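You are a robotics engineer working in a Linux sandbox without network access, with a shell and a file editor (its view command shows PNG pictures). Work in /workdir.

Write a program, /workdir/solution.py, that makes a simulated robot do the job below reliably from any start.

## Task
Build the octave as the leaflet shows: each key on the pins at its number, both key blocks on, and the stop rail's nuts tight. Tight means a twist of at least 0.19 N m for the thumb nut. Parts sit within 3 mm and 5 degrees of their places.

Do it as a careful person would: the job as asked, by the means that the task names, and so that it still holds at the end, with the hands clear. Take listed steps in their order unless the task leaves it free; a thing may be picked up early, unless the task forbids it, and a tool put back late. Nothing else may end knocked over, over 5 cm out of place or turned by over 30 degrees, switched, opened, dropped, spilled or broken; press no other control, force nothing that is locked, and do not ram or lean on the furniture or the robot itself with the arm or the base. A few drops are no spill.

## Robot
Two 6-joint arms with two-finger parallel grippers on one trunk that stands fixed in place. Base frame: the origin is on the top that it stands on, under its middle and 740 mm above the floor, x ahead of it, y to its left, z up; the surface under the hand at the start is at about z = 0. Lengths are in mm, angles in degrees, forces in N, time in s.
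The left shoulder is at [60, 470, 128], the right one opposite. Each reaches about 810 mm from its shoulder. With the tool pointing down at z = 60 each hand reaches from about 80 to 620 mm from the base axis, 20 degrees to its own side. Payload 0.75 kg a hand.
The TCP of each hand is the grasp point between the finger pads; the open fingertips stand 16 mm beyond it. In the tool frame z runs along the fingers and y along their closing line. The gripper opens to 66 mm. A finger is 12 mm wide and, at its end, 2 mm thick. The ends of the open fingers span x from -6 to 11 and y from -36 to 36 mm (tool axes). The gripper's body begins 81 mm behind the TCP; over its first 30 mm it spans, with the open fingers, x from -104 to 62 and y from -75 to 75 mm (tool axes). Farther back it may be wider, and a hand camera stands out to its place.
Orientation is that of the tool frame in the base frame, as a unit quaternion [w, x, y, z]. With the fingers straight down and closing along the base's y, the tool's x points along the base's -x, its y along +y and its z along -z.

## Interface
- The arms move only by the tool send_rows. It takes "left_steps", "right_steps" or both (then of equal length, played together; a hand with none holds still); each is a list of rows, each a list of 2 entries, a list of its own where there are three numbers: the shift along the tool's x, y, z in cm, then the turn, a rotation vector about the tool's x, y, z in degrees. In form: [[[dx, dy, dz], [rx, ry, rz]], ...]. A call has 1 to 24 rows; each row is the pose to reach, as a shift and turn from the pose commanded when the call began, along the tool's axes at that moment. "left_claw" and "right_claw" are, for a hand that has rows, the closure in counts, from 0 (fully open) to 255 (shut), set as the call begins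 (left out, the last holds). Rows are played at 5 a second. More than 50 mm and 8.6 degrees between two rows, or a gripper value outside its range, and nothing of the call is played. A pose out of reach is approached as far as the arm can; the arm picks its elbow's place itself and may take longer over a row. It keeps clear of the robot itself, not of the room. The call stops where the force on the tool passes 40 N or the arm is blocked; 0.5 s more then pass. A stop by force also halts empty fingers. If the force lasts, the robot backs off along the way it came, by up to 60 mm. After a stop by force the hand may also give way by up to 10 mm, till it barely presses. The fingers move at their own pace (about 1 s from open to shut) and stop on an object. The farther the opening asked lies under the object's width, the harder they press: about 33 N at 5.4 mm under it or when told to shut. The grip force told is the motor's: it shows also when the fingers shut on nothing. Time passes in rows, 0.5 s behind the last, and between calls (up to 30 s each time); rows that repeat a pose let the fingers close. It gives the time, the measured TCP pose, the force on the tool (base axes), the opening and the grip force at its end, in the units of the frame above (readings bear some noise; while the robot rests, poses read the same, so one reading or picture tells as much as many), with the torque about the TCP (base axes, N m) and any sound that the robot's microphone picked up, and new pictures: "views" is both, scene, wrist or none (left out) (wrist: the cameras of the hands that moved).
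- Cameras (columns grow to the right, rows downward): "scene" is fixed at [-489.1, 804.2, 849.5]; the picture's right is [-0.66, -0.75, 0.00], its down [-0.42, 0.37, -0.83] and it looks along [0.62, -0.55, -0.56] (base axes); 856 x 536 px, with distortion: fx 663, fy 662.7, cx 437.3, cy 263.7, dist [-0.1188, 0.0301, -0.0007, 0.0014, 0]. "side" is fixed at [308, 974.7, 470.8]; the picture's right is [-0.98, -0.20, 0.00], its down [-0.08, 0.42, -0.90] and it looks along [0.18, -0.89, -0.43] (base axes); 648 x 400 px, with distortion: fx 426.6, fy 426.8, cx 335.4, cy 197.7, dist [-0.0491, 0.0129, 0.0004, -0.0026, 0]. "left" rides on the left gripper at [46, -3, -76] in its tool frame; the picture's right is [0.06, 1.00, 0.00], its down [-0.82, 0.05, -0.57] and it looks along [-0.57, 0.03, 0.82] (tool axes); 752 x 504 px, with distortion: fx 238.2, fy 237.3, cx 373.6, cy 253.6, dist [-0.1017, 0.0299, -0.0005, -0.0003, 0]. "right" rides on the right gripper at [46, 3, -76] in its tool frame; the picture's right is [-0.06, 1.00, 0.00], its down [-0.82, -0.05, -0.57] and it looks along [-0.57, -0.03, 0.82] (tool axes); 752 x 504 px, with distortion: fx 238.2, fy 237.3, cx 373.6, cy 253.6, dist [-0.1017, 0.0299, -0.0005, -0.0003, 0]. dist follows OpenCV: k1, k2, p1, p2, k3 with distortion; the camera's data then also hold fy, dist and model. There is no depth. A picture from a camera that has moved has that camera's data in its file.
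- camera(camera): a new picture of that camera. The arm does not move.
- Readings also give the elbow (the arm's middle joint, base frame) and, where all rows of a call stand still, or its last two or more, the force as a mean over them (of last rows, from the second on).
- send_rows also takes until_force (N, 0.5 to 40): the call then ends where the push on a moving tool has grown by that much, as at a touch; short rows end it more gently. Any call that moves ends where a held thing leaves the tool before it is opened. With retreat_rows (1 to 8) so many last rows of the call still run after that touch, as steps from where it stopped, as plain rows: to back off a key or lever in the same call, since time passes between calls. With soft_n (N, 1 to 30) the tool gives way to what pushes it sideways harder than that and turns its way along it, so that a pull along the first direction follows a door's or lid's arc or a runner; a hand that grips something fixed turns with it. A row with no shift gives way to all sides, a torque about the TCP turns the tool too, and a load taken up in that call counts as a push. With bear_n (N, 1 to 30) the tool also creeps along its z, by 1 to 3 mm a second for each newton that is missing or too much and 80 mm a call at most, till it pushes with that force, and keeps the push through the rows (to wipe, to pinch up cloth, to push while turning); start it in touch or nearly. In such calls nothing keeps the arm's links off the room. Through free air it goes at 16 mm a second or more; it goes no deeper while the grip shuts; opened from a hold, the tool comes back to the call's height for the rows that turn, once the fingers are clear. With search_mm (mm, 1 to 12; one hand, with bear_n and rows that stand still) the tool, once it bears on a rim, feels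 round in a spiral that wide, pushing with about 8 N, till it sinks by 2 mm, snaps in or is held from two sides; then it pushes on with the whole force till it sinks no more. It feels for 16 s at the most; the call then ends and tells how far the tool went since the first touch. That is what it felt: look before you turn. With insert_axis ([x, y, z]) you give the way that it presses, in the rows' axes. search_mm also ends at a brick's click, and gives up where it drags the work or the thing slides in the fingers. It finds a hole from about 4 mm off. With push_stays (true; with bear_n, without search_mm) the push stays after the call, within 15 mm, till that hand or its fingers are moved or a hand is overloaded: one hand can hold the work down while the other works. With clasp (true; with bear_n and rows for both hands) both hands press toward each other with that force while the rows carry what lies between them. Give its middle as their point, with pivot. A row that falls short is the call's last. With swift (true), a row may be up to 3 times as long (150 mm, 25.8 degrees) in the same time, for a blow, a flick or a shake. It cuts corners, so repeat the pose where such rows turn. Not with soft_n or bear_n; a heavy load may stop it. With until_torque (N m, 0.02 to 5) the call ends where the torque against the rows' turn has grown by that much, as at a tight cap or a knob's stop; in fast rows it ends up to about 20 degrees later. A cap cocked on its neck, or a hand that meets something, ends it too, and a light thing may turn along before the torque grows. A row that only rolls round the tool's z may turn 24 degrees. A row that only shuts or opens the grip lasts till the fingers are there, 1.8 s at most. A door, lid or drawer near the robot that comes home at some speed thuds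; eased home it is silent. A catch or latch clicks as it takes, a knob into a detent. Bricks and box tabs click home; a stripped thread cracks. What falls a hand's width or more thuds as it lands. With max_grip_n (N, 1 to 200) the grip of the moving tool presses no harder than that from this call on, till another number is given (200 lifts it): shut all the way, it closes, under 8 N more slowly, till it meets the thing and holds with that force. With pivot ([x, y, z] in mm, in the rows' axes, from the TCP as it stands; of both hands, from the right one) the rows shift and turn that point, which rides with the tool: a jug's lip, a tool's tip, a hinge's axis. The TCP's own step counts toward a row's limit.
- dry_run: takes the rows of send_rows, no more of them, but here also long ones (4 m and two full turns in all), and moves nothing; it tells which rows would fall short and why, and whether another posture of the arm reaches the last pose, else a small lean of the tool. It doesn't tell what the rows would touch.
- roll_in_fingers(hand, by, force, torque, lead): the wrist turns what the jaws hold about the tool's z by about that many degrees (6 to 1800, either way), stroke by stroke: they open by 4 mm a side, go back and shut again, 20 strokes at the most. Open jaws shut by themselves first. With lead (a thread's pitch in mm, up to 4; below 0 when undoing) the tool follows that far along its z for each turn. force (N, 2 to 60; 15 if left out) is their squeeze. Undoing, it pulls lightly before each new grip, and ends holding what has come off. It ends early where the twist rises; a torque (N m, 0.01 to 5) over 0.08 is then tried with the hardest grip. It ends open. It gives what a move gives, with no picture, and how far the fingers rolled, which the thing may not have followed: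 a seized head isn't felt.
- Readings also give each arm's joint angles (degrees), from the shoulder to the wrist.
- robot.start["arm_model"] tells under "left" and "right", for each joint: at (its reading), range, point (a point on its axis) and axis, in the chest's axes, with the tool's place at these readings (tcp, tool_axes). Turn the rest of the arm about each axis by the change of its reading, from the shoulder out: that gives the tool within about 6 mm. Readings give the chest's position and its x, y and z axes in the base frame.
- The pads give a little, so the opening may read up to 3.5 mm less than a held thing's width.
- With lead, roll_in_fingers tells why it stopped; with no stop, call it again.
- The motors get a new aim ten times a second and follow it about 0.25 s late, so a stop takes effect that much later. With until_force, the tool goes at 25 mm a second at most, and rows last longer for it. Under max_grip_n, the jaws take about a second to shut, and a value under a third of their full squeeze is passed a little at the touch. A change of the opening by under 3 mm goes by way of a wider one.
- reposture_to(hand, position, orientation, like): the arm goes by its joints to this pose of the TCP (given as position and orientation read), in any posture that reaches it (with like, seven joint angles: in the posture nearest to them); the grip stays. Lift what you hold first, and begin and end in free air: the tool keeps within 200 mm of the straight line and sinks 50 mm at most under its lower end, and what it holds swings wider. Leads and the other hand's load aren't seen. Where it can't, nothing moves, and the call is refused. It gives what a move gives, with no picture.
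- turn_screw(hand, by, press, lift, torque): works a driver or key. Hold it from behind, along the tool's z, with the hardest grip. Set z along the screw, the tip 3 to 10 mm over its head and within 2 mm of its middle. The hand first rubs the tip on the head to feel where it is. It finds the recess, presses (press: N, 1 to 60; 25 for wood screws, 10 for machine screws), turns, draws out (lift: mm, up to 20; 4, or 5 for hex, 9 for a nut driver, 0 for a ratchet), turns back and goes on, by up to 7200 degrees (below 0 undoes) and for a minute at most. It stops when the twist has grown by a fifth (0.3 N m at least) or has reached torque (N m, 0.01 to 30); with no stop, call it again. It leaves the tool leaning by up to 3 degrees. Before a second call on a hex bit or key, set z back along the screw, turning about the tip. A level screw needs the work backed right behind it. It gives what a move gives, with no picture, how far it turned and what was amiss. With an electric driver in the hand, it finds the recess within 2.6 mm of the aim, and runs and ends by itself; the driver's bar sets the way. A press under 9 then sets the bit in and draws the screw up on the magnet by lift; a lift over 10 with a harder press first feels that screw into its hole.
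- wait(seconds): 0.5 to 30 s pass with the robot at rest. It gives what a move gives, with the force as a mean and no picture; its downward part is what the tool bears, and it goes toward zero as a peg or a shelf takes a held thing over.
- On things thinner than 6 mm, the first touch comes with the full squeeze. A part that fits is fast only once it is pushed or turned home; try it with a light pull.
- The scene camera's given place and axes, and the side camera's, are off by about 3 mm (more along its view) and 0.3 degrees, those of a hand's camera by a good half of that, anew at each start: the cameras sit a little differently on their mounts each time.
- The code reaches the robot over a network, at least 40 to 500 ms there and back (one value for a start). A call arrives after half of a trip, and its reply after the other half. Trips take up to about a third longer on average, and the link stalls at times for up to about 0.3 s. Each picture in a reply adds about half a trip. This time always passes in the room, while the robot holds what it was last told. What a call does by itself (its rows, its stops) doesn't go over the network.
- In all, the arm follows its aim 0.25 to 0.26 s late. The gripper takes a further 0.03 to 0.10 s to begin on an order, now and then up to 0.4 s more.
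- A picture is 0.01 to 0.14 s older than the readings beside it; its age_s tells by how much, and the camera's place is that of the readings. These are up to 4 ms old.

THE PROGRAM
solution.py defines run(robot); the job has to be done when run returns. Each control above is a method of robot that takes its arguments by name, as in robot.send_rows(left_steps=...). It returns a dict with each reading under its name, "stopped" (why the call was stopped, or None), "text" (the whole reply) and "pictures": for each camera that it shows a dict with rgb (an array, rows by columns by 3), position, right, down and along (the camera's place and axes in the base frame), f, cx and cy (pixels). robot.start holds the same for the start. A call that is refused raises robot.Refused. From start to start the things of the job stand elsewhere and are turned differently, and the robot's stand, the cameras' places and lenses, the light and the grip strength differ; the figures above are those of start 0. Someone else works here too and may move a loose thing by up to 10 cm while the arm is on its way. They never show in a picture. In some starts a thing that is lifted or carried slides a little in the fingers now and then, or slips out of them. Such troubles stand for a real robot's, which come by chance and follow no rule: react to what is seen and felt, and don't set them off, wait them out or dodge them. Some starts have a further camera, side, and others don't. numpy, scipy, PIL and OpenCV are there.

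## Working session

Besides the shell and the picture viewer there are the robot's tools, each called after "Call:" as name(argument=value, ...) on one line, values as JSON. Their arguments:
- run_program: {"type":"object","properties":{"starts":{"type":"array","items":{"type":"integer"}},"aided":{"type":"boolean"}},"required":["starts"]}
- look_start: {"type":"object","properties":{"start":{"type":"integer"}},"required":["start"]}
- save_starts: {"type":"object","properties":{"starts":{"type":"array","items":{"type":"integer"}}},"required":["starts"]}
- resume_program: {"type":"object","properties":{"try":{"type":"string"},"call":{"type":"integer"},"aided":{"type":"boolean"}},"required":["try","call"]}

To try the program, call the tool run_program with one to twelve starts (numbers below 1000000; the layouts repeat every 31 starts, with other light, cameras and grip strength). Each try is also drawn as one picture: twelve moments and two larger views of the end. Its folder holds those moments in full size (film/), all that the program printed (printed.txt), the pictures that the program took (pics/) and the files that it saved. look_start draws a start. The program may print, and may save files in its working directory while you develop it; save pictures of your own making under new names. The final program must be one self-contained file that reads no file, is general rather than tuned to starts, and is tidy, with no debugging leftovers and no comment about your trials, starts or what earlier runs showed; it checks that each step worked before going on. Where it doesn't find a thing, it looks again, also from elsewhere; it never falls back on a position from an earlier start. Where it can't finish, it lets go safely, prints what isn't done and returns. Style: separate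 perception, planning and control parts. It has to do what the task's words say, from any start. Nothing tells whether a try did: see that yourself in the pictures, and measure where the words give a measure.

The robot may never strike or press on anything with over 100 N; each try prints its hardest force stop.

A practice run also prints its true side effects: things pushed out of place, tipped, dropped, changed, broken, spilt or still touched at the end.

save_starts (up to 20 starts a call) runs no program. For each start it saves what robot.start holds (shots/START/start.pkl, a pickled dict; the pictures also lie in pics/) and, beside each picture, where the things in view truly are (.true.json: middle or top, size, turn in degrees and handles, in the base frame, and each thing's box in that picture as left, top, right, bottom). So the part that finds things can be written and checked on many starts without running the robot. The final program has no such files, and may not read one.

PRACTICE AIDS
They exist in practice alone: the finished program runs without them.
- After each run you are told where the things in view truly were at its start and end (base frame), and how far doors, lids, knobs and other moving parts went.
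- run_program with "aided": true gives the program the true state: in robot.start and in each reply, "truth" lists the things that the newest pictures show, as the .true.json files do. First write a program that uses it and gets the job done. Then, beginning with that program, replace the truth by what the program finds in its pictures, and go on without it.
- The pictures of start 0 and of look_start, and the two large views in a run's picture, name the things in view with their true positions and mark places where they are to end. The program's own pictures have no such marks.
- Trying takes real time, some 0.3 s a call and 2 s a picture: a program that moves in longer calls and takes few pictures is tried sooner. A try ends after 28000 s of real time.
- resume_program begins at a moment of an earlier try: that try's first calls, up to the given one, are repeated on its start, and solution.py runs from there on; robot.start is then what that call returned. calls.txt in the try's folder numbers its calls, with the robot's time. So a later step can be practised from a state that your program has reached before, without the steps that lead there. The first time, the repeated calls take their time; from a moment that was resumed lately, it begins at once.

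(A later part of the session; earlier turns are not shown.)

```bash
            shape.edge((-124.8, sign * half, 12.1), (-27.5, sign * half, 12.1), (0, sign, 0), -UP, DARKER, 6, weight=0.5)
    return shape


def finger_shape(opening):
    """Both fingers in the tool's axes."""
    shape = Shape()
    tip = [(7.3, 0, 16), (-2.1, 0, 16), (7.3, 3, 16), (-2.1, 3, 16)]
    blade = tip + [(-24, 6.2, -45), (-21, 6.2, -62), (19, 4, -39), (19, 25, -39), (-12, 25, -60)]
    knuckle = [(x, y, z) for x, z in ((20, -39), (27, -46), (30, -55), (22, -63), (-19, -62)) for y in (4.5, 25)]
    carriage = [(x, y, z) for x, y, z in ((22, 5, -60), (22, 24, -60), (-19, 6, -60), (-19, 24, -60),
                                          (27, 5, -80), (27, 30, -80), (-19, 6.5, -80), (-19, 30, -80))]
    for sign in (1, -1):
        def place(points):
            return (np.array(points, float) + (0, opening / 2, 0)) * (1, sign, 1)
        shape.solids += [Solid(place(points)) for points in (blade, knuckle, carriage)]
        toward_camera = unit((1, 0, -1))
        shape.edge(*place([(6.5, 0.08, 16), (-1.5, 0.04, 16)]), toward_camera, (0, -sign, 0), DARKER, 1.2)
        shape.edge(*place([(-2.15, 0.04, 16), (-24.05, 6.21, -45)]), toward_camera, (0, -sign, 0), DARKER, 2.5)
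        shape.edge(*place([(7.25, 4.21, 16), (14.6, 17.19, -18)]), toward_camera, (0, sign, 0), DARKER, 2)
    return shape


def key_seat(number):
    return shift(0, stick_y(number), KEY_BED)


E
cat > src/30_vision.py <<'E'
# ----------------------------------------------------------------------------
# Perception: fitting shapes to pictures
# ----------------------------------------------------------------------------


class Picture:
    """A picture with its lens, the camera's pose in the base frame and what blocks its view."""

    def __init__(self, data, camera, blockers=()):
        self.rgb = np.asarray(data["rgb"], np.float32)
        self.focal = np.array([data["f"], data.get("fy", data["f"])], float)
        self.centre = np.array([data["cx"], data["cy"]], float)
        self.distortion = np.array(data.get("dist", np.zeros(5)), float)
        self.camera = camera
        self.blockers = list(blockers)
        self._responses = {}

    @property
    def eye(self):
        return self.camera[:3, 3]

    def _through_lens(self, x, y):
        k1, k2, p1, p2, k3 = self.distortion
        square = x * x + y * y
        gain = 1 + square * (k1 + square * (k2 + square * k3))
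        return np.stack([x * gain + 2 * p1 * x * y + p2 * (square + 2 * x * x),
                         y * gain + p1 * (square + 2 * y * y) + 2 * p2 * x * y], -1)

    def pixels(self, points):
        """Where points of the base frame appear; those behind the lens land far outside."""
        seen = (points - self.eye) @ self.camera[:3, :3]
        depth = np.maximum(seen[..., 2], 1.0)
        x, y = np.clip(seen[..., 0] / depth, -3, 3), np.clip(seen[..., 1] / depth, -3, 3)
        return self._through_lens(x, np.where(seen[..., 2] < 5, 3.0, y)) * self.focal + self.centre

    def on_plane(self, pixels, height):
        """The points at this height that the pixels show; NaN above the horizon."""
        target = (np.asarray(pixels, float) - self.centre) / self.focal
        ideal = target.copy()
        for _ in range(25):
            ideal += 0.8 * (target - self._through_lens(ideal[..., 0], ideal[..., 1]))
        rays = np.concatenate([ideal, np.ones_like(ideal[..., :1])], -1) @ self.camera[:3, :3].T
        fall = np.where(rays[..., 2:] < -0.05, rays[..., 2:], np.nan)
        return self.eye + rays * (height - self.eye[2]) / fall

    def inside(self, pixels, margin=4):
        height, width = self.rgb.shape[:2]
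        return ((pixels > margin) & (pixels < (width - 1 - margin, height - 1 - margin))).all(-1)

    def shows(self, points, blockers=()):
        seen = self.inside(self.pixels(points))
        for solid in [*self.blockers, *blockers]:
            seen[seen] = ~solid.hides(points[seen], self.eye, 1.0)
        return seen

    def sample(self, pixels):
        pixels = pixels.astype(np.float32)
        return cv2.remap(self.rgb, pixels[..., 0], pixels[..., 1], cv2.INTER_CUBIC,
                         borderMode=cv2.BORDER_REPLICATE)

    def colours(self, points):
        return self.sample(self.pixels(np.asarray(points, float))[None])[0]

    def edge_responses(self, tolerance):
        """For 12 directions, how clearly the picture darkens that way near each pixel (0 to 1)."""
        if tolerance not in self._responses:
            light = cv2.GaussianBlur(np.log(self.rgb @ np.float32([0.6, 0.4, 0]) + 20), (0, 0), 0.7)
            right, down = (cv2.Sobel(light, cv2.CV_32F, *order) / -8 for order in ((1, 0), (0, 1)))
            slope = np.hypot(right, down) + 1e-6
            strength = np.clip(slope / 0.08, 0, 1)
            near = cv2.getStructuringElement(cv2.MORPH_ELLIPSE, (2 * tolerance + 1,) * 2)
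            layers = []
            for angle in np.arange(12) * np.pi / 6:
                agreement = np.clip(((right * np.cos(angle) + down * np.sin(angle)) / slope - 0.8) / 0.15, 0, 1)
                layer = (strength * agreement).astype(np.float32)
                layers.append(0.75 * cv2.dilate(layer, near) + 0.25 * cv2.dilate(layer, np.ones((3, 3))))
            self._responses[tolerance] = np.array(layers)
        return self._responses[tolerance]


class Matches:
    """The edges that a picture shows near the visible samples of a placed shape."""

    def __init__(self, shape, placement, picture, reach, blockers=(), own_body=True):
        self.picture = picture
        eye = apply(inv(placement), picture.eye)
        sight = unit(eye - shape.point)
        across = unit(np.cross(shape.along, sight))
        points = shape.point + shape.radius[:, None] * across
        facing, side_facing = (shape.face * sight).sum(1), (shape.side * sight).sum(1)
        usable = (shape.radius != 0) | ((facing > 0.1) & ((shape.outline == 0) | (side_facing < 0)))
        usable[usable] = picture.shows(apply(placement, points[usable]), blockers)
        for solid in shape.solids if own_body else ():
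            usable[usable] = ~solid.hides(points[usable], eye, -0.3)
        self.index = np.flatnonzero(usable)
        self.points = points[usable]
        self.weight = shape.weight[usable]
        start = picture.pixels(apply(placement, self.points))
        tangent = unit(picture.pixels(apply(placement, self.points + 0.2 * shape.along[usable])) - start)
        outward = (shape.side + np.sign(shape.radius)[:, None] * across)[usable]
        beyond = picture.pixels(apply(placement, self.points + 0.2 * outward)) - start
        self.normal = tangent[:, ::-1] * (1, -1)
        self.normal *= np.where((self.normal * beyond).sum(1) < 0, -1, 1)[:, None]
        self.found, self.contrast = start, np.zeros(len(start))
        if len(start):
            self._find_edges(start, tangent, shape.tone[usable], reach)

    def _find_edges(self, start, tangent, tone, reach):
        step = 0.25 if reach < 5 else 0.5
        offsets = np.arange(-reach - 1.5, reach + 1.51, step)
        line = start[:, None] + offsets[None, :, None] * self.normal[:, None]
        profile = sum(self.picture.sample(line + k * tangent[:, None]) for k in (-1, 0, 1)) / 3
        span = round(2 / step)
        drop = (profile[:, :-span] - profile[:, span:]) / 2
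        offsets = offsets[span // 2:-span // 2]
        strength = np.where(tone.any(1)[:, None], (drop * tone[:, None]).sum(2), norm(drop, axis=2))
        inner = strength[:, 1:-1]
        peaks = inner * (inner >= strength[:, :-2]) * (inner > strength[:, 2:])
        merit = np.sqrt(np.maximum(peaks, 0)) * np.exp(-0.5 * (offsets[1:-1] / reach) ** 2)
        rows, best = np.arange(len(start)), merit.argmax(1) + 1
        before, peak, after = (strength[rows, best + k] for k in (-1, 0, 1))
        fraction = np.clip(0.5 * (before - after) / np.minimum(before - 2 * peak + after, -1e-6), -1, 1)
        self.found = start + (offsets[best] + step * fraction)[:, None] * self.normal
        self.contrast = np.where(merit.max(1) > 0, peak, 0.0)

    def trust(self):
        return self.weight * np.clip((self.contrast - 3.0) / 12.0, 0, 1)

    def errors(self, placement):
        """The distances in pixels from the placed samples to their edges."""
        return ((self.picture.pixels(apply(placement, self.points)) - self.found) * self.normal).sum(1)

    def hits(self, placement, limit=1.0):
        return (np.abs(self.errors(placement)) < limit) & (self.contrast > 4.0)


class Fit:
    """A fitted pose, how many samples were in view and which share of them lies on edges."""

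    def __init__(self, placement, matches, information):
        self.pose = placement
        self.matches = matches
        self.information = information
        self.seen = sum(len(m.index) for m in matches)
        on_edges = sum((m.weight * m.hits(placement)).sum() for m in matches)
        self.share = on_edges / (sum(m.weight.sum() for m in matches) + 1e-9)

    def good(self, seen=40, share=0.6):
        return self.seen >= seen and self.share >= share


ON_TABLE = (30, 30, 0.3, 0.1, 0.1, 10)
FREE = (30, 30, 30, 10, 10, 10)


def fit_shape(shape, pictures, guess, spread, reaches=(6, 4, 2.5, 1.5), blockers=(), expected=None,
              pivot=(0, 0, 0), own_body=True):
    """Move the shape from the guess till its edges lie on those of the pictures.

    spread tells how far, in mm and degrees along its own axes at the pivot, the shape may lie
    from the expected pose, which is the guess unless given.
    """
    to_pivot = shift(*pivot)
    expected = (guess if expected is None else expected) @ to_pivot
    twist = to_twist(inv(expected) @ guess @ to_pivot)
    stiffness = 1 / np.array(spread, float) ** 2

    def placed(twist):
        return expected @ from_twist(twist) @ inv(to_pivot)

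    for reach in reaches:
        matches = [Matches(shape, placed(twist), picture, reach, blockers, own_body) for picture in pictures]
        trust = np.concatenate([m.trust() for m in matches])
        for scale in (reach / 2, reach / 3, reach / 4):
            errors = [np.concatenate([m.errors(placed(twist + step)) for m in matches])
                      for step in np.r_[np.zeros((1, 6)), 0.01 * np.eye(6)]]
            slopes = (np.array(errors[1:]) - errors[0]).T / 0.01
            weights = trust / (1 + (errors[0] / scale) ** 2) ** 2 / 0.6 ** 2
            information = slopes.T @ (slopes * weights[:, None])
            twist = twist - np.linalg.solve(information + np.diag(stiffness),
                                            slopes.T @ (weights * errors[0]) + stiffness * twist)
    return Fit(placed(twist), matches, information)


def rate_places(shape, picture, places, tolerance, samples=90):
    """For rows of x, y and yaw on the table: how well the shape's top edges match (0 to 1),
    and which share of them is in the picture."""
    chosen = np.flatnonzero((shape.face[:, 2] > 0.9) & (np.abs(shape.tone @ LIGHTER) > 0.9))
    chosen = chosen[np.linspace(0, len(chosen) - 1, min(samples, len(chosen))).astype(int)]
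    local = shape.point[chosen]
    turned = (shape.side[chosen] * np.sign(shape.tone[chosen] @ LIGHTER)[:, None])[:, :2] @ (1, 1j)
    responses, clear = picture.edge_responses(tolerance), clear_view(picture)
    rating, coverage = [], []
    for chunk in np.array_split(places, len(places) // 2000 + 1):
        heading = np.exp(1j * np.radians(chunk[:, 2:]))
        spots = chunk[:, :2] @ np.array([[1], [1j]]) + heading * (local[:, :2] @ (1, 1j))
        start, ahead = (picture.pixels(np.stack([p.real, p.imag, np.broadcast_to(local[:, 2], p.shape)], -1))
                        for p in (spots, spots + 1j * heading * turned))
        direction = np.angle((ahead - start) @ (1, 1j)) + np.pi / 2
        layer = np.round(direction / (np.pi / 6)).astype(int) % 12
        column, row = np.moveaxis(np.clip(np.round(start), 0, np.array(clear.shape[::-1]) - 1).astype(int), -1, 0)
        weight = shape.weight[chosen] * picture.inside(start) * clear[row, column]
        rating.append((responses[layer, row, column] * weight).sum(1) / (weight.sum(1) + 1e-9))
        coverage.append(weight.sum(1) / shape.weight[chosen].sum())
    return np.concatenate(rating), np.concatenate(coverage)


def clear_view(picture):
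    """A mask of the pixels that the picture's own blockers leave free."""
    if "clear" not in picture._responses:
        height, width = picture.rgb.shape[:2]
        grid = np.stack(np.meshgrid(np.arange(0, width, 4), np.arange(0, height, 4)), -1).reshape(-1, 2)
        points = np.nan_to_num(picture.on_plane(grid, 0.0), nan=1e6)
        free = (points[:, 0] < 1e5)
        for solid in picture.blockers:
            free &= ~solid.hides(points, picture.eye, 2.5)
        small = free.reshape(-1, len(range(0, width, 4))).astype(np.uint8)
        picture._responses["clear"] = cv2.resize(small, (width, height), interpolation=cv2.INTER_NEAREST) > 0
    return picture._responses["clear"]


def grid_around(x, y, yaws, radius, step):
    offsets = np.arange(-radius, radius + 0.1, step)
    return np.stack(np.meshgrid(x + offsets, y + offsets, yaws), -1).reshape(-1, 3)


def best_places(shape, pictures, places, tolerance, count, apart=12.0):
    """The best rated of the places, no two of them alike."""
    rated = np.array([rate_places(shape, picture, places, tolerance) for picture in pictures])
    coverage = rated[:, 1].sum(0)
    merit = ((rated[:, 0] * rated[:, 1]).sum(0) + 0.3 * 0.25) / (coverage + 0.25)
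    chosen = []
    while len(chosen) < count and merit.max() > 0:
        place = places[merit.argmax()]
        chosen.append(flat(*place))
        distance = norm(places[:, :2] - place[:2], axis=1) + 2 * np.abs(wrapped(places[:, 2] - place[2]))
        merit[distance < apart] = 0
    return chosen


E
cat > src/50_arm.py <<'E'
# ----------------------------------------------------------------------------
# Control: one arm
# ----------------------------------------------------------------------------

JOINTS = [0, 1, 3, 4, 5, 6]
FULL_OPENING = 66.0


class Trouble(Exception):
    """A step did not work."""


class Kinematics:
    """The chain of joints, angles in degrees."""

    def __init__(self, model, chest):
        self.home = np.array(model["at"])[JOINTS]
        self.limits = np.array(model["range"])[JOINTS]
        self.points = np.array(model["point"])[JOINTS] + chest
        self.axes = unit(np.array(model["axis"])[JOINTS])
        self.home_tool = pose(nearest_rotation(np.array(model["tool_axes"]).T), np.array(model["tcp"]) + chest)
        self.shoulder = self.points[1]
        self.wrist = apply(inv(self.home_tool), self.points[4])

    def chain(self, joints):
        """The tool's pose, and each joint's axis and a point on it."""
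        link, axes, points = np.eye(4), [], []
        for axis, point, angle in zip(self.axes, self.points, np.radians(joints - self.home)):
            axes.append(link[:3, :3] @ axis)
            points.append(apply(link, point))
            rotation = rotation_of(axis * angle)
            link = link @ pose(rotation, point - rotation @ point)
        return link @ self.home_tool, np.array(axes), np.array(points)

    def forward(self, joints):
        return self.chain(joints)[0]

    def inverse(self, goal, joints):
        """The joint angles for the goal that are near the given ones, or None."""
        for _ in range(40):
            tool, axes, points = self.chain(joints)
            error = np.r_[(goal[:3, 3] - tool[:3, 3]) / 200, rotation_vector(goal @ inv(tool))]
            if norm(error) < 1e-6:
                return joints
            slopes = np.r_[np.cross(axes, tool[:3, 3] - points).T / 200, axes.T]
            step = np.degrees(np.linalg.solve(slopes.T @ slopes + 1e-6 * np.eye(6), slopes.T @ error))
            joints = joints + step * min(1.0, 20 / np.abs(step).max())
        return None

    def stretch(self, tool):
        return norm(apply(tool, self.wrist) - self.shoulder)

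    def gravity(self, joints):
        """Roughly the torque of the arm's weight about each joint, in N m."""
        tool, axes, points = self.chain(joints)
        weights = ((1, (points[1] + points[2]) / 2, 8.0), (2, (points[2] + points[4]) / 2, 9.0),
                   (5, (points[4] + tool[:3, 3]) / 2, 8.0))
        return np.array([sum(force * np.cross(centre - points[j], -UP) @ axes[j]
                             for link, centre, force in weights if link >= j) for j in range(6)]) / 1000


class Friction:
    """By how many degrees each joint's command has to lead it: a sag under the arm's weight,
    and half a dead band in the direction of travel. Both are learnt from the moves."""

    def __init__(self):
        self.values = np.array([[0, 0, 0.17, 0], [0, -0.16, 0.4, 0.1], [0, 0, 0.3, 0.1],
                                [0, -0.2, 0.2, 0], [0, -0.2, 0.4, 0], [0, 0, 0.2, 0]], float)
        self.values[2, 1] = -0.16
        self.doubt = np.array([np.diag(np.square([0.15, 0.05, 0.15, 0.05])) for _ in range(6)])

    @staticmethod
    def _terms(gravity, direction):
        return np.c_[np.ones(6), gravity, direction, direction * np.abs(gravity)]

    def lead(self, gravity, direction):
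        return (self._terms(gravity, direction) * self.values).sum(1)

    def learn(self, gravity, direction, shortfall):
        terms = self._terms(gravity, direction)
        for j in np.flatnonzero(np.abs(direction) > 0.9):
            self.doubt[j] += np.diag(np.square([0.02, 0.002, 0.01, 0.002]))
            gain = self.doubt[j] @ terms[j] / (terms[j] @ self.doubt[j] @ terms[j] + 0.12 ** 2)
            self.values[j] += gain * np.clip(shortfall[j], -0.6, 0.6)
            self.doubt[j] -= np.outer(gain, terms[j] @ self.doubt[j])


class Arm:
    """Moves one hand to true poses. The joint readings are off by constant offsets."""

    def __init__(self, link, side):
        start = link.robot.start
        self.link, self.side = link, side
        self.kinematics = Kinematics(start["arm_model"][side], np.array(start["chest position"]))
        self.friction = Friction()
        self.offsets = np.zeros(6)
        self.given_mount = inv(self.read_pose()) @ camera_pose(start["pictures"][side])
        self.mount = self.given_mount
        self.aim = None

    def reading(self, name):
        return self.link.readings[f"{self.side}_{name}"]

    def read_pose(self):
        w, x, y, z = self.reading("orientation")
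        return pose(Rotation.from_quat([x, y, z, w]).as_matrix(), self.reading("position"))

    def read_joints(self):
        rough = np.array(self.reading("joint angles"))[JOINTS]
        exact = self.kinematics.inverse(self.read_pose(), rough)
        return rough if exact is None or np.abs(exact - rough).max() > 1 else exact

    def tool(self):
        return self.kinematics.forward(self.read_joints() + self.offsets)

    def opening(self):
        return self.reading("grip_width")

    def look(self):
        data = self.link.picture(self.side)
        return self.picture_from(data, self.read_joints(), self.opening())

    def picture_from(self, data, joints, opening):
        tool = self.kinematics.forward(joints + self.offsets)
        picture = Picture(data, tool @ self.mount, finger_shape(opening).body(tool))
        picture.tool, picture.source = tool, (data, joints, opening)
        return picture

    def route(self, goals, speed, joints=None):
        """Joint angles, one set a row, along straight lines through the goals; None if out of reach."""
        joints = self.read_joints() + self.offsets if joints is None else joints
        rows = [joints]
        for goal in goals:
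            legs = (self._leg(rows[-1], goal, speed, way) for way in (0, 1))
            leg = next((leg for leg in legs if leg), None)
            if leg is None:
                return None
            rows += leg
        return np.array(rows)

    def _leg(self, joints, goal, speed, long_way):
        start = self.kinematics.forward(joints)
        heading = wrapped(yaw_of(goal[:, [1]]) - yaw_of(start[:, [1]]))
        heading -= 360 * np.sign(heading) * long_way
        rest = rotation_vector(inv(turn("z", heading) @ start) @ goal)
        travel = goal[:3, 3] - start[:3, 3]
        count = max(norm(travel) / (0.2 * speed), (abs(heading) + np.degrees(norm(rest))) / min(6.5, 0.06 * speed))
        ramp = 3 if count > 3 and speed > 80 else 1
        pace = np.convolve(np.ones(max(1, int(np.ceil(count)))), np.ones(ramp))
        rows = []
        for part in np.cumsum(pace) / pace.sum():
            rotation = (turn("z", heading * part) @ start)[:3, :3] @ rotation_of(rest * part)
            joints = self.kinematics.inverse(pose(rotation, start[:3, 3] + travel * part), joints)
            if joints is None or not self.allows(joints):
                return None
            rows.append(joints)
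        return rows

    def allows(self, joints):
        read = joints - self.offsets
        low, high = self.kinematics.limits.T
        return bool((read > low + 1.5).all() and (read < high - 1.5).all() and read[2] > 17)

    def move(self, *goals, speed=160.0, opening=None, contact=False, settle=True, **options):
        """Go through the goals. With settle, the joints are left at rest in the middle of their
        dead bands, where they do not creep. With contact, the hand may be held back."""
        if self.aim is None:
            self.resume()
        route = self.route(goals, speed)
        if route is None:
            raise Trouble(f"the {self.side} hand cannot reach {goals[-1][:3, 3].round()}")
        direction = np.clip(np.diff(route, axis=0) * len(route) / 0.1, -1, 1)
        gravity = [self.kinematics.gravity(joints) for joints in route]
        plan = [(0, 0.9 * direction[0])] + [(i + 1, way) for i, way in enumerate(direction)]
        plan += [plan[-1]] * 2 + [(len(route) - 1, np.zeros(6))] if settle else []
        rows = [route[i] - self.offsets + self.friction.lead(gravity[i], way) for i, way in plan]
        stopped = self.play([self.kinematics.forward(joints) for joints in rows], opening, **options)
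        if settle and not (contact or stopped):
            self.friction.learn(gravity[-1], direction[-1], route[-1] - self.offsets - self.read_joints())
        if stopped and not contact:
            raise Trouble(f"the {self.side} hand was stopped: {stopped}")
        return stopped

    def play(self, aims, opening=None, **options):
        """Send commanded poses as rows; returns why the robot stopped, if it did."""
        if opening is not None:
            options[f"{self.side}_claw"] = int(np.clip(round(255 * (1 - opening / FULL_OPENING)), 0, 255))
        aims = self._within_row_limits(aims)
        for first in range(0, len(aims), 24):
            chunk = aims[first:first + 24]
            twists = [to_twist(inv(self.aim) @ aim) for aim in chunk]
            options[f"{self.side}_steps"] = [[(t[:3] / 10).tolist(), t[3:].tolist()] for t in twists]
            reply = self.link.call("send_rows", **options)
            self.aim = chunk[-1]
            if reply["stopped"] or any("out of reach" in name for name in reply):
                self.aim = None
                return reply["stopped"] or "out of reach"
        return None

    def _within_row_limits(self, aims):
        rows = [self.aim]
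        for aim in aims:
            last = rows[-1]
            step = to_twist(inv(last) @ aim)
            count = int(max(norm(step[:3]) / 48, norm(step[3:]) / 8.2)) + 1
            rows += [last @ from_twist(step * (i + 1) / count) for i in range(count)]
        return rows[1:]

    def resume(self):
        """Command the pose at which the arm stands, so that the commanded pose is known."""
        joints = self.read_joints()
        aim = self.kinematics.forward(joints + self.friction.lead(self.kinematics.gravity(joints), np.zeros(6)))
        x, y, z, w = Rotation.from_matrix(aim[:3, :3]).as_quat()
        self.link.call("reposture_to", hand=self.side, position=aim[:3, 3].tolist(), orientation=[w, x, y, z],
                       like=self.reading("joint angles"))
        self.aim = aim

    def grip(self, opening, **options):
        self.play([self.aim] * 4, opening, **options)
        return self.opening()


class Link:
    """The connection to the robot; it keeps the latest readings."""

    def __init__(self, robot):
        self.robot = robot
        self.readings = robot.start

    def call(self, name, **arguments):
        try:
            self.readings = getattr(self.robot, name)(**arguments)
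        except self.robot.Refused as refusal:
            raise Trouble(f"{name} was refused: {refusal}") from refusal
        return self.readings

    def picture(self, camera):
        return self.robot.camera(camera=camera)["pictures"][camera]


def camera_pose(data):
    return pose(nearest_rotation(np.c_[data["right"], data["down"], data["along"]]), data["position"])


def hand_pose(x, y, z, yaw=0.0, lean=0.0):
    """Fingers down; at yaw 0 the camera is on the side of -x and looks toward +x.
    A positive lean swings the fingers toward the camera's side."""
    return flat(x, y, yaw, z) @ turn("y", 180 + lean)


E
cat > src/40_calibrate.py <<'E'
# ----------------------------------------------------------------------------
# Perception: the frame, and the arms' errors as seen against it
# ----------------------------------------------------------------------------

FRAME = frame_shape()
KEY_SHAPES = {number: key_shape(number) for number in KEYS}


def search_frame(shape, picture, near, radius, yaws, spread):
    """The best fit of the frame within the radius round a place."""
    places = best_places(shape, [picture], grid_around(near[0], near[1], yaws, radius, 6.0), 4, 6)
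    fits = [fit_shape(shape, [picture], place, spread, (10, 7, 5, 3, 2, 1.5)) for place in places]
    return max(fits, key=lambda fit: fit.share * min(fit.seen, 150))


def fit_fingers(picture):
    """The camera's pose on the tool as the fingers show it, as a fit of the tool's pose."""
    bare = Picture(picture.source[0], picture.camera)
    return fit_shape(finger_shape(picture.source[2]), [bare], picture.tool, (3, 3, 3, 0.5, 0.5, 0.5),
                     (9, 6, 4, 2, 1.5), pivot=(46, 0, -76), own_body=False)


class Sighting:
    """The frame as one picture of one hand showed it."""

    def __init__(self, arm, picture, fit):
        self.arm = arm
        self.joints = picture.source[1]
        self.frame_in_camera = inv(picture.camera) @ fit.pose
        fingers = fit_fingers(picture)
        self.mount = inv(fingers.pose) @ picture.camera if fingers.good(40, 0.6) else None


def calibrate(arms, sightings, frame):
    """Set the arms' joint offsets and camera mounts so that all sightings agree on one level frame.
    Returns its pose and each sighting's misfit in mm."""
    def unpack(values):
        own = {arm: values[3 + 12 * i:15 + 12 * i] for i, arm in enumerate(arms)}
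        return flat(*values[:3]), {arm: (v[:6], arm.given_mount @ from_twist(v[6:])) for arm, v in own.items()}

    def misfits(values):
        frame, settings = unpack(values)
        rows = []
        for sighting in sightings:
            offsets, mount = settings[sighting.arm]
            camera = sighting.arm.kinematics.forward(sighting.joints + offsets) @ mount
            rows.append(to_twist(inv(camera) @ frame @ inv(sighting.frame_in_camera)))
        return np.array(rows) / (0.4, 0.4, 0.4, 0.1, 0.1, 0.1)

    def residuals(values):
        settings = unpack(values)[1]
        rows = [misfits(values).ravel(), values[3:] / np.tile([1.5, 1, 1, 4, 2, 4, 2, 2, 2, 0.3, 0.3, 0.3], len(arms))]
        for sighting in sightings:
            if sighting.mount is not None:
                tip = (inv(sighting.mount) - inv(settings[sighting.arm][1])) @ (2.5, 0, 16, 1)
                rows.append(tip[:3] / (0.3, 0.6, 1.0))
        return np.concatenate(rows)

    first = np.r_[frame[:2, 3], yaw_of(frame), np.zeros(12 * len(arms))]
    rough = least_squares(residuals, first).x
    values = least_squares(residuals, rough, loss="cauchy", f_scale=2.0).x
    frame, settings = unpack(values)
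    for arm, (offsets, mount) in settings.items():
        arm.offsets, arm.mount = offsets, mount
    return frame, 0.4 * np.sqrt((misfits(values) ** 2).mean(1))


E
cat > dev/hooks.py <<'E'
# ---- development hooks ----
import pickle as _pk, time as _time
_LOG=[];_N=[0];_T0=_time.time()
def _dump():_pk.dump(_LOG,open('log.pkl','wb'))
def note(kind,**kw):
    _LOG.append(dict(kind=kind,**kw))
_pf=Arm.picture_from
def _picture_from(self,data,joints,opening):
    p=_pf(self,data,joints,opening)
    if '_id' not in data:
        data['_id']=_N[0];_N[0]+=1;fn=f"im{data['_id']:03d}_{self.side}.png";cv2.imwrite(fn,np.ascontiguousarray(data['rgb'][:,:,::-1]))
        note('pic',file=fn,id=data['_id'],side=self.side,data={k:v for k,v in data.items() if k not in('rgb','truth')},joints=joints,opening=opening,camera=p.camera,tool=p.tool,t=self.link.readings['t'],call=self.link.count);_dump()
    p.id=data['_id'];return p
Arm.picture_from=_picture_from
_call=Link.call;Link.count=0
def _c(self,name,**a):
    r=_call(self,name,**a);self.count+=1;note('call',name=name,args=a,n=self.count,reply={k:v for k,v in r.items() if k not in('pictures',)});return r
Link.call=_c
_lp=Link.picture
def _p(self,c):
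    self.count+=1;return _lp(self,c)
Link.picture=_p
_learn=Friction.learn
def _l(self,g,d,s):
    note('lag',who=id(self),g=g,d=d,s=s,lead=self.lead(g,d));_learn(self,g,d,s)
Friction.learn=_l
np.set_printoptions(suppress=True,precision=2,linewidth=200)
E
cat > build.sh <<'E'
#!/bin/bash
# build.sh [extra files]: the sources plus development files
cd /workdir; cat src/*.py "$@" > solution.py; python3 -c "import ast;ast.parse(open('solution.py').read())"
E
chmod +x build.sh
cat > dev/core.py <<'E'
import glob,pickle,os
for _f in sorted(glob.glob('/workdir/src/*.py')):exec(compile(open(_f).read(),_f,'exec'))
np.set_printoptions(suppress=True,precision=2,linewidth=200)
class FakeRobot:
    def __init__(s,n):s.start=pickle.load(open(f'/workdir/shots/{n}/start.pkl','rb'))
def loadrun(run):
    run=glob.glob(f'/workdir/runs/{run}*')[0] if not os.path.isdir(run) else run
    L=pickle.load(open(run+'/log.pkl','rb'))
    class P(dict):
        def __missing__(s,i):
            d=[e for e in L if e['kind']=='pic' and e['id']==i][0];data=dict(d['data'],rgb=cv2.imread(f"{run}/{d['file']}")[:,:,::-1].copy())
            p=Picture(data,d['camera'],finger_shape(d['opening']).body(d['tool']));p.tool=d['tool'];p.source=(data,d['joints'],d['opening']);p.meta=d;p.id=i;s[i]=p;return p
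    return L,P()
def overlay(pic,fits=(),s=2,box=None,gamma=1):
    im=cv2.resize((255*(pic.rgb/255)**gamma).astype(np.uint8),None,fx=s,fy=s,interpolation=cv2.INTER_CUBIC)
    for f in fits:
        if isinstance(f,tuple):ms,T=[Matches(f[0],f[1],pic,1.5,*f[2:])],f[1]
        else:ms,T=[m for m in f.matches if m.picture.rgb is pic.rgb or np.array_equal(m.picture.rgb,pic.rgb)],f.pose
        for m in ms:
            for a,h in zip(pic.pixels(apply(T,m.points)),m.hits(T)):cv2.circle(im,(int(((a[0]+.5)*s-.5)*16),int(((a[1]+.5)*s-.5)*16)),16,(255,0,255) if h else (0,255,255),-1,cv2.LINE_AA,4)
    if box:im=im[int(box[1]*s):int(box[3]*s),int(box[0]*s):int(box[2]*s)]
    im=np.ascontiguousarray(im);cv2.putText(im,str(getattr(pic,'id','')),(3,im.shape[0]-5),0,.5,(255,255,0),1);return im
def plane(pic,T,O,A,B,a0,a1,b0,b1,sc,grid=10,gamma=1):
    a=np.arange(a0,a1,1/sc);b=np.arange(b1,b0,-1/sc);AA,BB=np.meshgrid(a,b)
    im=(255*(np.clip(pic.sample(pic.pixels(apply(T,np.array(O,float)+AA[...,None]*np.array(A,float)+BB[...,None]*np.array(B,float)))),0,255)/255)**gamma).astype(np.uint8)
    if grid:
      for x in range(int(np.ceil(a0)),int(a1)):
        if x%grid==0:j=int(round((x-a0)*sc));im[::4,j]=(0,255,255);cv2.putText(im,str(x),(j+2,12),0,.4,(255,0,255),1)
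      for y in range(int(b0)+1,int(b1)+1):
        if y%grid==0:j=int(round((b1-y)*sc));im[j,::4]=(0,255,255);cv2.putText(im,str(y),(2,j-2),0,.4,(255,0,255),1)
    return im
def sheet(rows,fn='/workdir/v/a.png'):
    R=[]
    for r in rows:
        h=max(i.shape[0] for i in r);R.append(np.hstack([np.pad(i,((0,h-i.shape[0]+3),(0,3),(0,0))) for i in r]))
    w=max(i.shape[1] for i in R);cv2.imwrite(fn,np.vstack([np.pad(i,((0,0),(0,w-i.shape[1]),(0,0))) for i in R])[:,:,::-1])
E
cat > dev/t1.py <<'E'
from core import *
import json,time
ims=[]
for s in range(31):
    R=FakeRobot(s);link=Link(R);a=Arm(link,'left');t=json.load(open(f'shots/{s}/pics/000_scene.true.json'))['things'][0]
    p=a.picture_from(R.start['pictures']['left'],a.read_joints(),66);ff=fit_fingers(p)
    d=R.start['pictures']['scene'];sc=Picture(d,camera_pose(d));t0=time.time()
    pl=best_places(FRAME,[sc],grid_around(370,0,np.arange(-15,16,3.),150,6),2,3);msg=f'{s} truth {t["centre"][:2]} {t["yaw"]+90} scene {pl[0][:2,3]} {yaw_of(pl[0]):.0f} {time.time()-t0:.1f}s fingers {ff.seen} {ff.share:.2f}'
    if p.tool[1,3]<100:
        t0=time.time();f=search_frame(FRAME,p,(370,-20),100,np.arange(-21,22,3.),FREE);msg+=f' hand {to_twist(f.pose)} {f.seen} {f.share:.2f} {time.time()-t0:.1f}s'
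        if s in(0,6):ims.append(overlay(p,[f,ff],1.25))
    print(msg,flush=True)
sheet([ims])
E
python3 dev/t1.py
```

```text
0 truth [377.0, -60.0] 0.0 scene [382. -66.] 0 0.6s fingers 104 0.88 hand [357.64 -65.34  -2.27  -1.44   3.32  -1.25] 588 0.98 0.7s
1 truth [394.0, -31.0] 1.0 scene [400. -36.] 0 0.5s fingers 104 1.00
2 truth [382.0, -2.0] 2.0 scene [382.   6.] 3 0.5s fingers 104 0.98 hand [381.53  -1.62  -0.93   0.08   0.08   2.2 ] 590 0.97 0.6s
3 truth [348.0, -47.0] -2.0 scene [352. -48.] -3 0.5s fingers 104 0.93 hand [341.6  -60.89  -0.43  -1.5    0.3   -5.47] 627 0.95 0.6s
4 truth [397.0, -41.0] 2.0 scene [406. -48.] 3 0.5s fingers 104 0.91 hand [408.64 -31.61  -0.35   2.35  -2.41   2.56] 677 0.95 0.6s
5 truth [373.0, -48.0] -2.0 scene [376. -42.] -3 0.5s fingers 104 0.93 hand [368.2  -51.51  -2.99  -0.24   0.38  -2.95] 643 0.98 0.6s
6 truth [356.0, -47.0] 6.0 scene [358. -54.] 6 0.5s fingers 104 0.98 hand [345.9  -40.28  -2.9   -0.69   3.56   9.32] 640 0.99 0.6s
7 truth [403.0, -46.0] -3.0 scene [412. -48.] -3 0.5s fingers 104 0.99
8 truth [384.0, -35.0] 1.0 scene [382. -36.] 0 0.5s fingers 104 0.91 hand [384.87 -24.38  -0.01   1.03   0.01   4.01] 658 0.98 0.6s
9 truth [380.0, -46.0] 0.0 scene [376. -54.] 0 0.5s fingers 104 0.88 hand [375.4  -51.91   0.52  -0.62  -0.04  -1.  ] 603 0.96 0.7s
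10 truth [389.0, -32.0] 1.0 scene [388. -36.] 0 0.5s fingers 104 0.79 hand [394.84 -31.42   1.74   0.63  -1.39   4.96] 598 0.95 0.6s
11 truth [383.0, -49.0] -4.0 scene [388. -54.] -3 0.5s fingers 104 0.94 hand [393.06 -71.12   2.35  -0.74  -4.99  -5.32] 583 0.98 0.7s
12 truth [350.0, 8.0] 0.0 scene [352.   6.] 3 0.6s fingers 104 0.94 hand [344.63  -5.08   1.05  -2.42   0.55  -0.73] 562 0.89 0.7s
13 truth [383.0, -54.0] 2.0 scene [394. -60.] 3 0.6s fingers 104 0.92 hand [382.58 -59.42   1.89  -0.29  -1.08   0.55] 608 0.99 0.7s
14 truth [389.0, 4.0] -2.0 scene [394.   6.] -3 0.6s fingers 104 0.97 hand [386.95  19.4   -2.72   1.68   1.43   1.03] 622 0.95 0.7s
15 truth [367.0, -53.0] 2.0 scene [370. -42.] 0 0.5s fingers 104 0.96
16 truth [391.0, -54.0] 1.0 scene [394. -60.] 0 0.5s fingers 104 0.55 hand [381.55 -53.53  -4.77  -0.64   1.9    1.49] 616 0.97 0.6s
17 truth [336.0, -51.0] 3.0 scene [340. -54.] 3 0.5s fingers 104 1.00
18 truth [402.0, 21.0] 0.0 scene [400.  18.] 0 0.5s fingers 104 0.99 hand [391.47  12.97   1.02  -1.8    2.43  -0.74] 612 0.90 0.6s
19 truth [382.0, -35.0] -2.0 scene [388. -42.] -3 0.5s fingers 104 0.95 hand [388.01 -29.49  -5.1    1.65  -0.56  -2.25] 693 0.95 0.7s
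20 truth [395.0, 12.0] 4.0 scene [388.  30.] 3 0.5s fingers 104 0.98
21 truth [398.0, -41.0] 0.0 scene [406. -48.] 0 0.5s fingers 104 0.98
22 truth [400.0, -51.0] 2.0 scene [400. -54.] 3 0.5s fingers 104 1.00
23 truth [365.0, -36.0] -1.0 scene [364. -36.] 0 0.5s fingers 104 0.95 hand [365.57 -32.06  -3.6    0.26   0.24   0.68] 644 0.97 0.6s
24 truth [340.0, 1.0] 2.0 scene [340.   6.] 3 0.5s fingers 104 0.98 hand [341.38  16.06  -5.     3.05  -0.32   0.66] 564 0.90 0.6s
25 truth [379.0, -43.0] 5.0 scene [382. -60.] 6 0.5s fingers 104 0.92 hand [388.21 -62.05   2.01  -0.81  -4.19   2.81] 598 0.99 0.6s
26 truth [392.0, -39.0] 1.0 scene [400. -48.] 0 0.5s fingers 104 0.57
27 truth [298.0, 12.0] -3.0 scene [310.  12.] -3 0.5s fingers 104 0.99 hand [289.14   5.26   3.25  -2.21   2.98  -1.55] 513 0.81 0.6s
28 truth [399.0, -39.0] -4.0 scene [394. -42.] -3 0.5s fingers 104 1.00
29 truth [369.0, -52.0] -2.0 scene [376. -60.] -3 0.5s fingers 104 0.99
30 truth [391.0, -52.0] 2.0 scene [394. -60.] 3 0.5s fingers 104 1.00 hand [398.15 -61.37  -3.04  -0.34  -2.44   2.49] 630 0.99 0.6s
```

View /workdir/v/a.png

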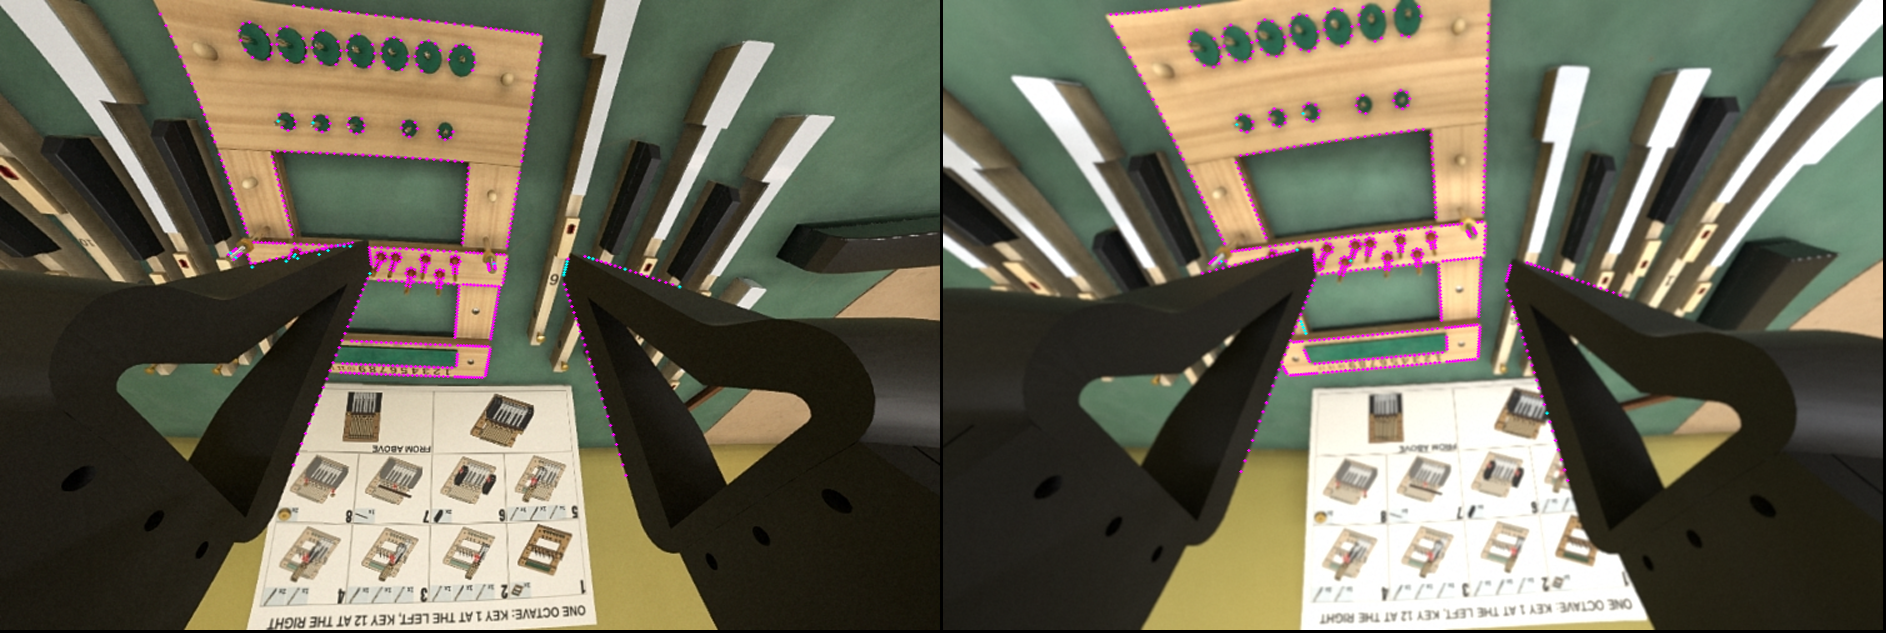

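```bash
cd /workdir; ls; cat build.sh; wc -l src/* dev/*.py
```

```text
build.sh
crop.py
dev
mont.py
pics
runs
shots
solution.py
src
start0
v
#!/bin/bash
# build.sh [extra files]: the sources plus development files
cd /workdir; cat src/*.py "$@" > solution.py; python3 -c "import ast;ast.parse(open('solution.py').read())"
  109 src/10_geometry.py
  194 src/20_parts.py
  240 src/30_vision.py
   67 src/40_calibrate.py
  250 src/50_arm.py
   36 dev/core.py
   14 dev/e1.py
   20 dev/e2.py
  107 dev/fit0.py
   27 dev/hooks.py
   34 dev/k1.py
   14 dev/k2.py
   26 dev/k3.py
   81 dev/lib0.py
   21 dev/m1.py
   46 dev/m2.py
   14 dev/m3.py
   57 dev/m4.py
    7 dev/m5.py
   13 dev/m6.py
   40 dev/m7.py
   22 dev/m8.py
   22 dev/m9.py
   13 dev/t1.py
   33 dev/vis0.py
 1507 total
```

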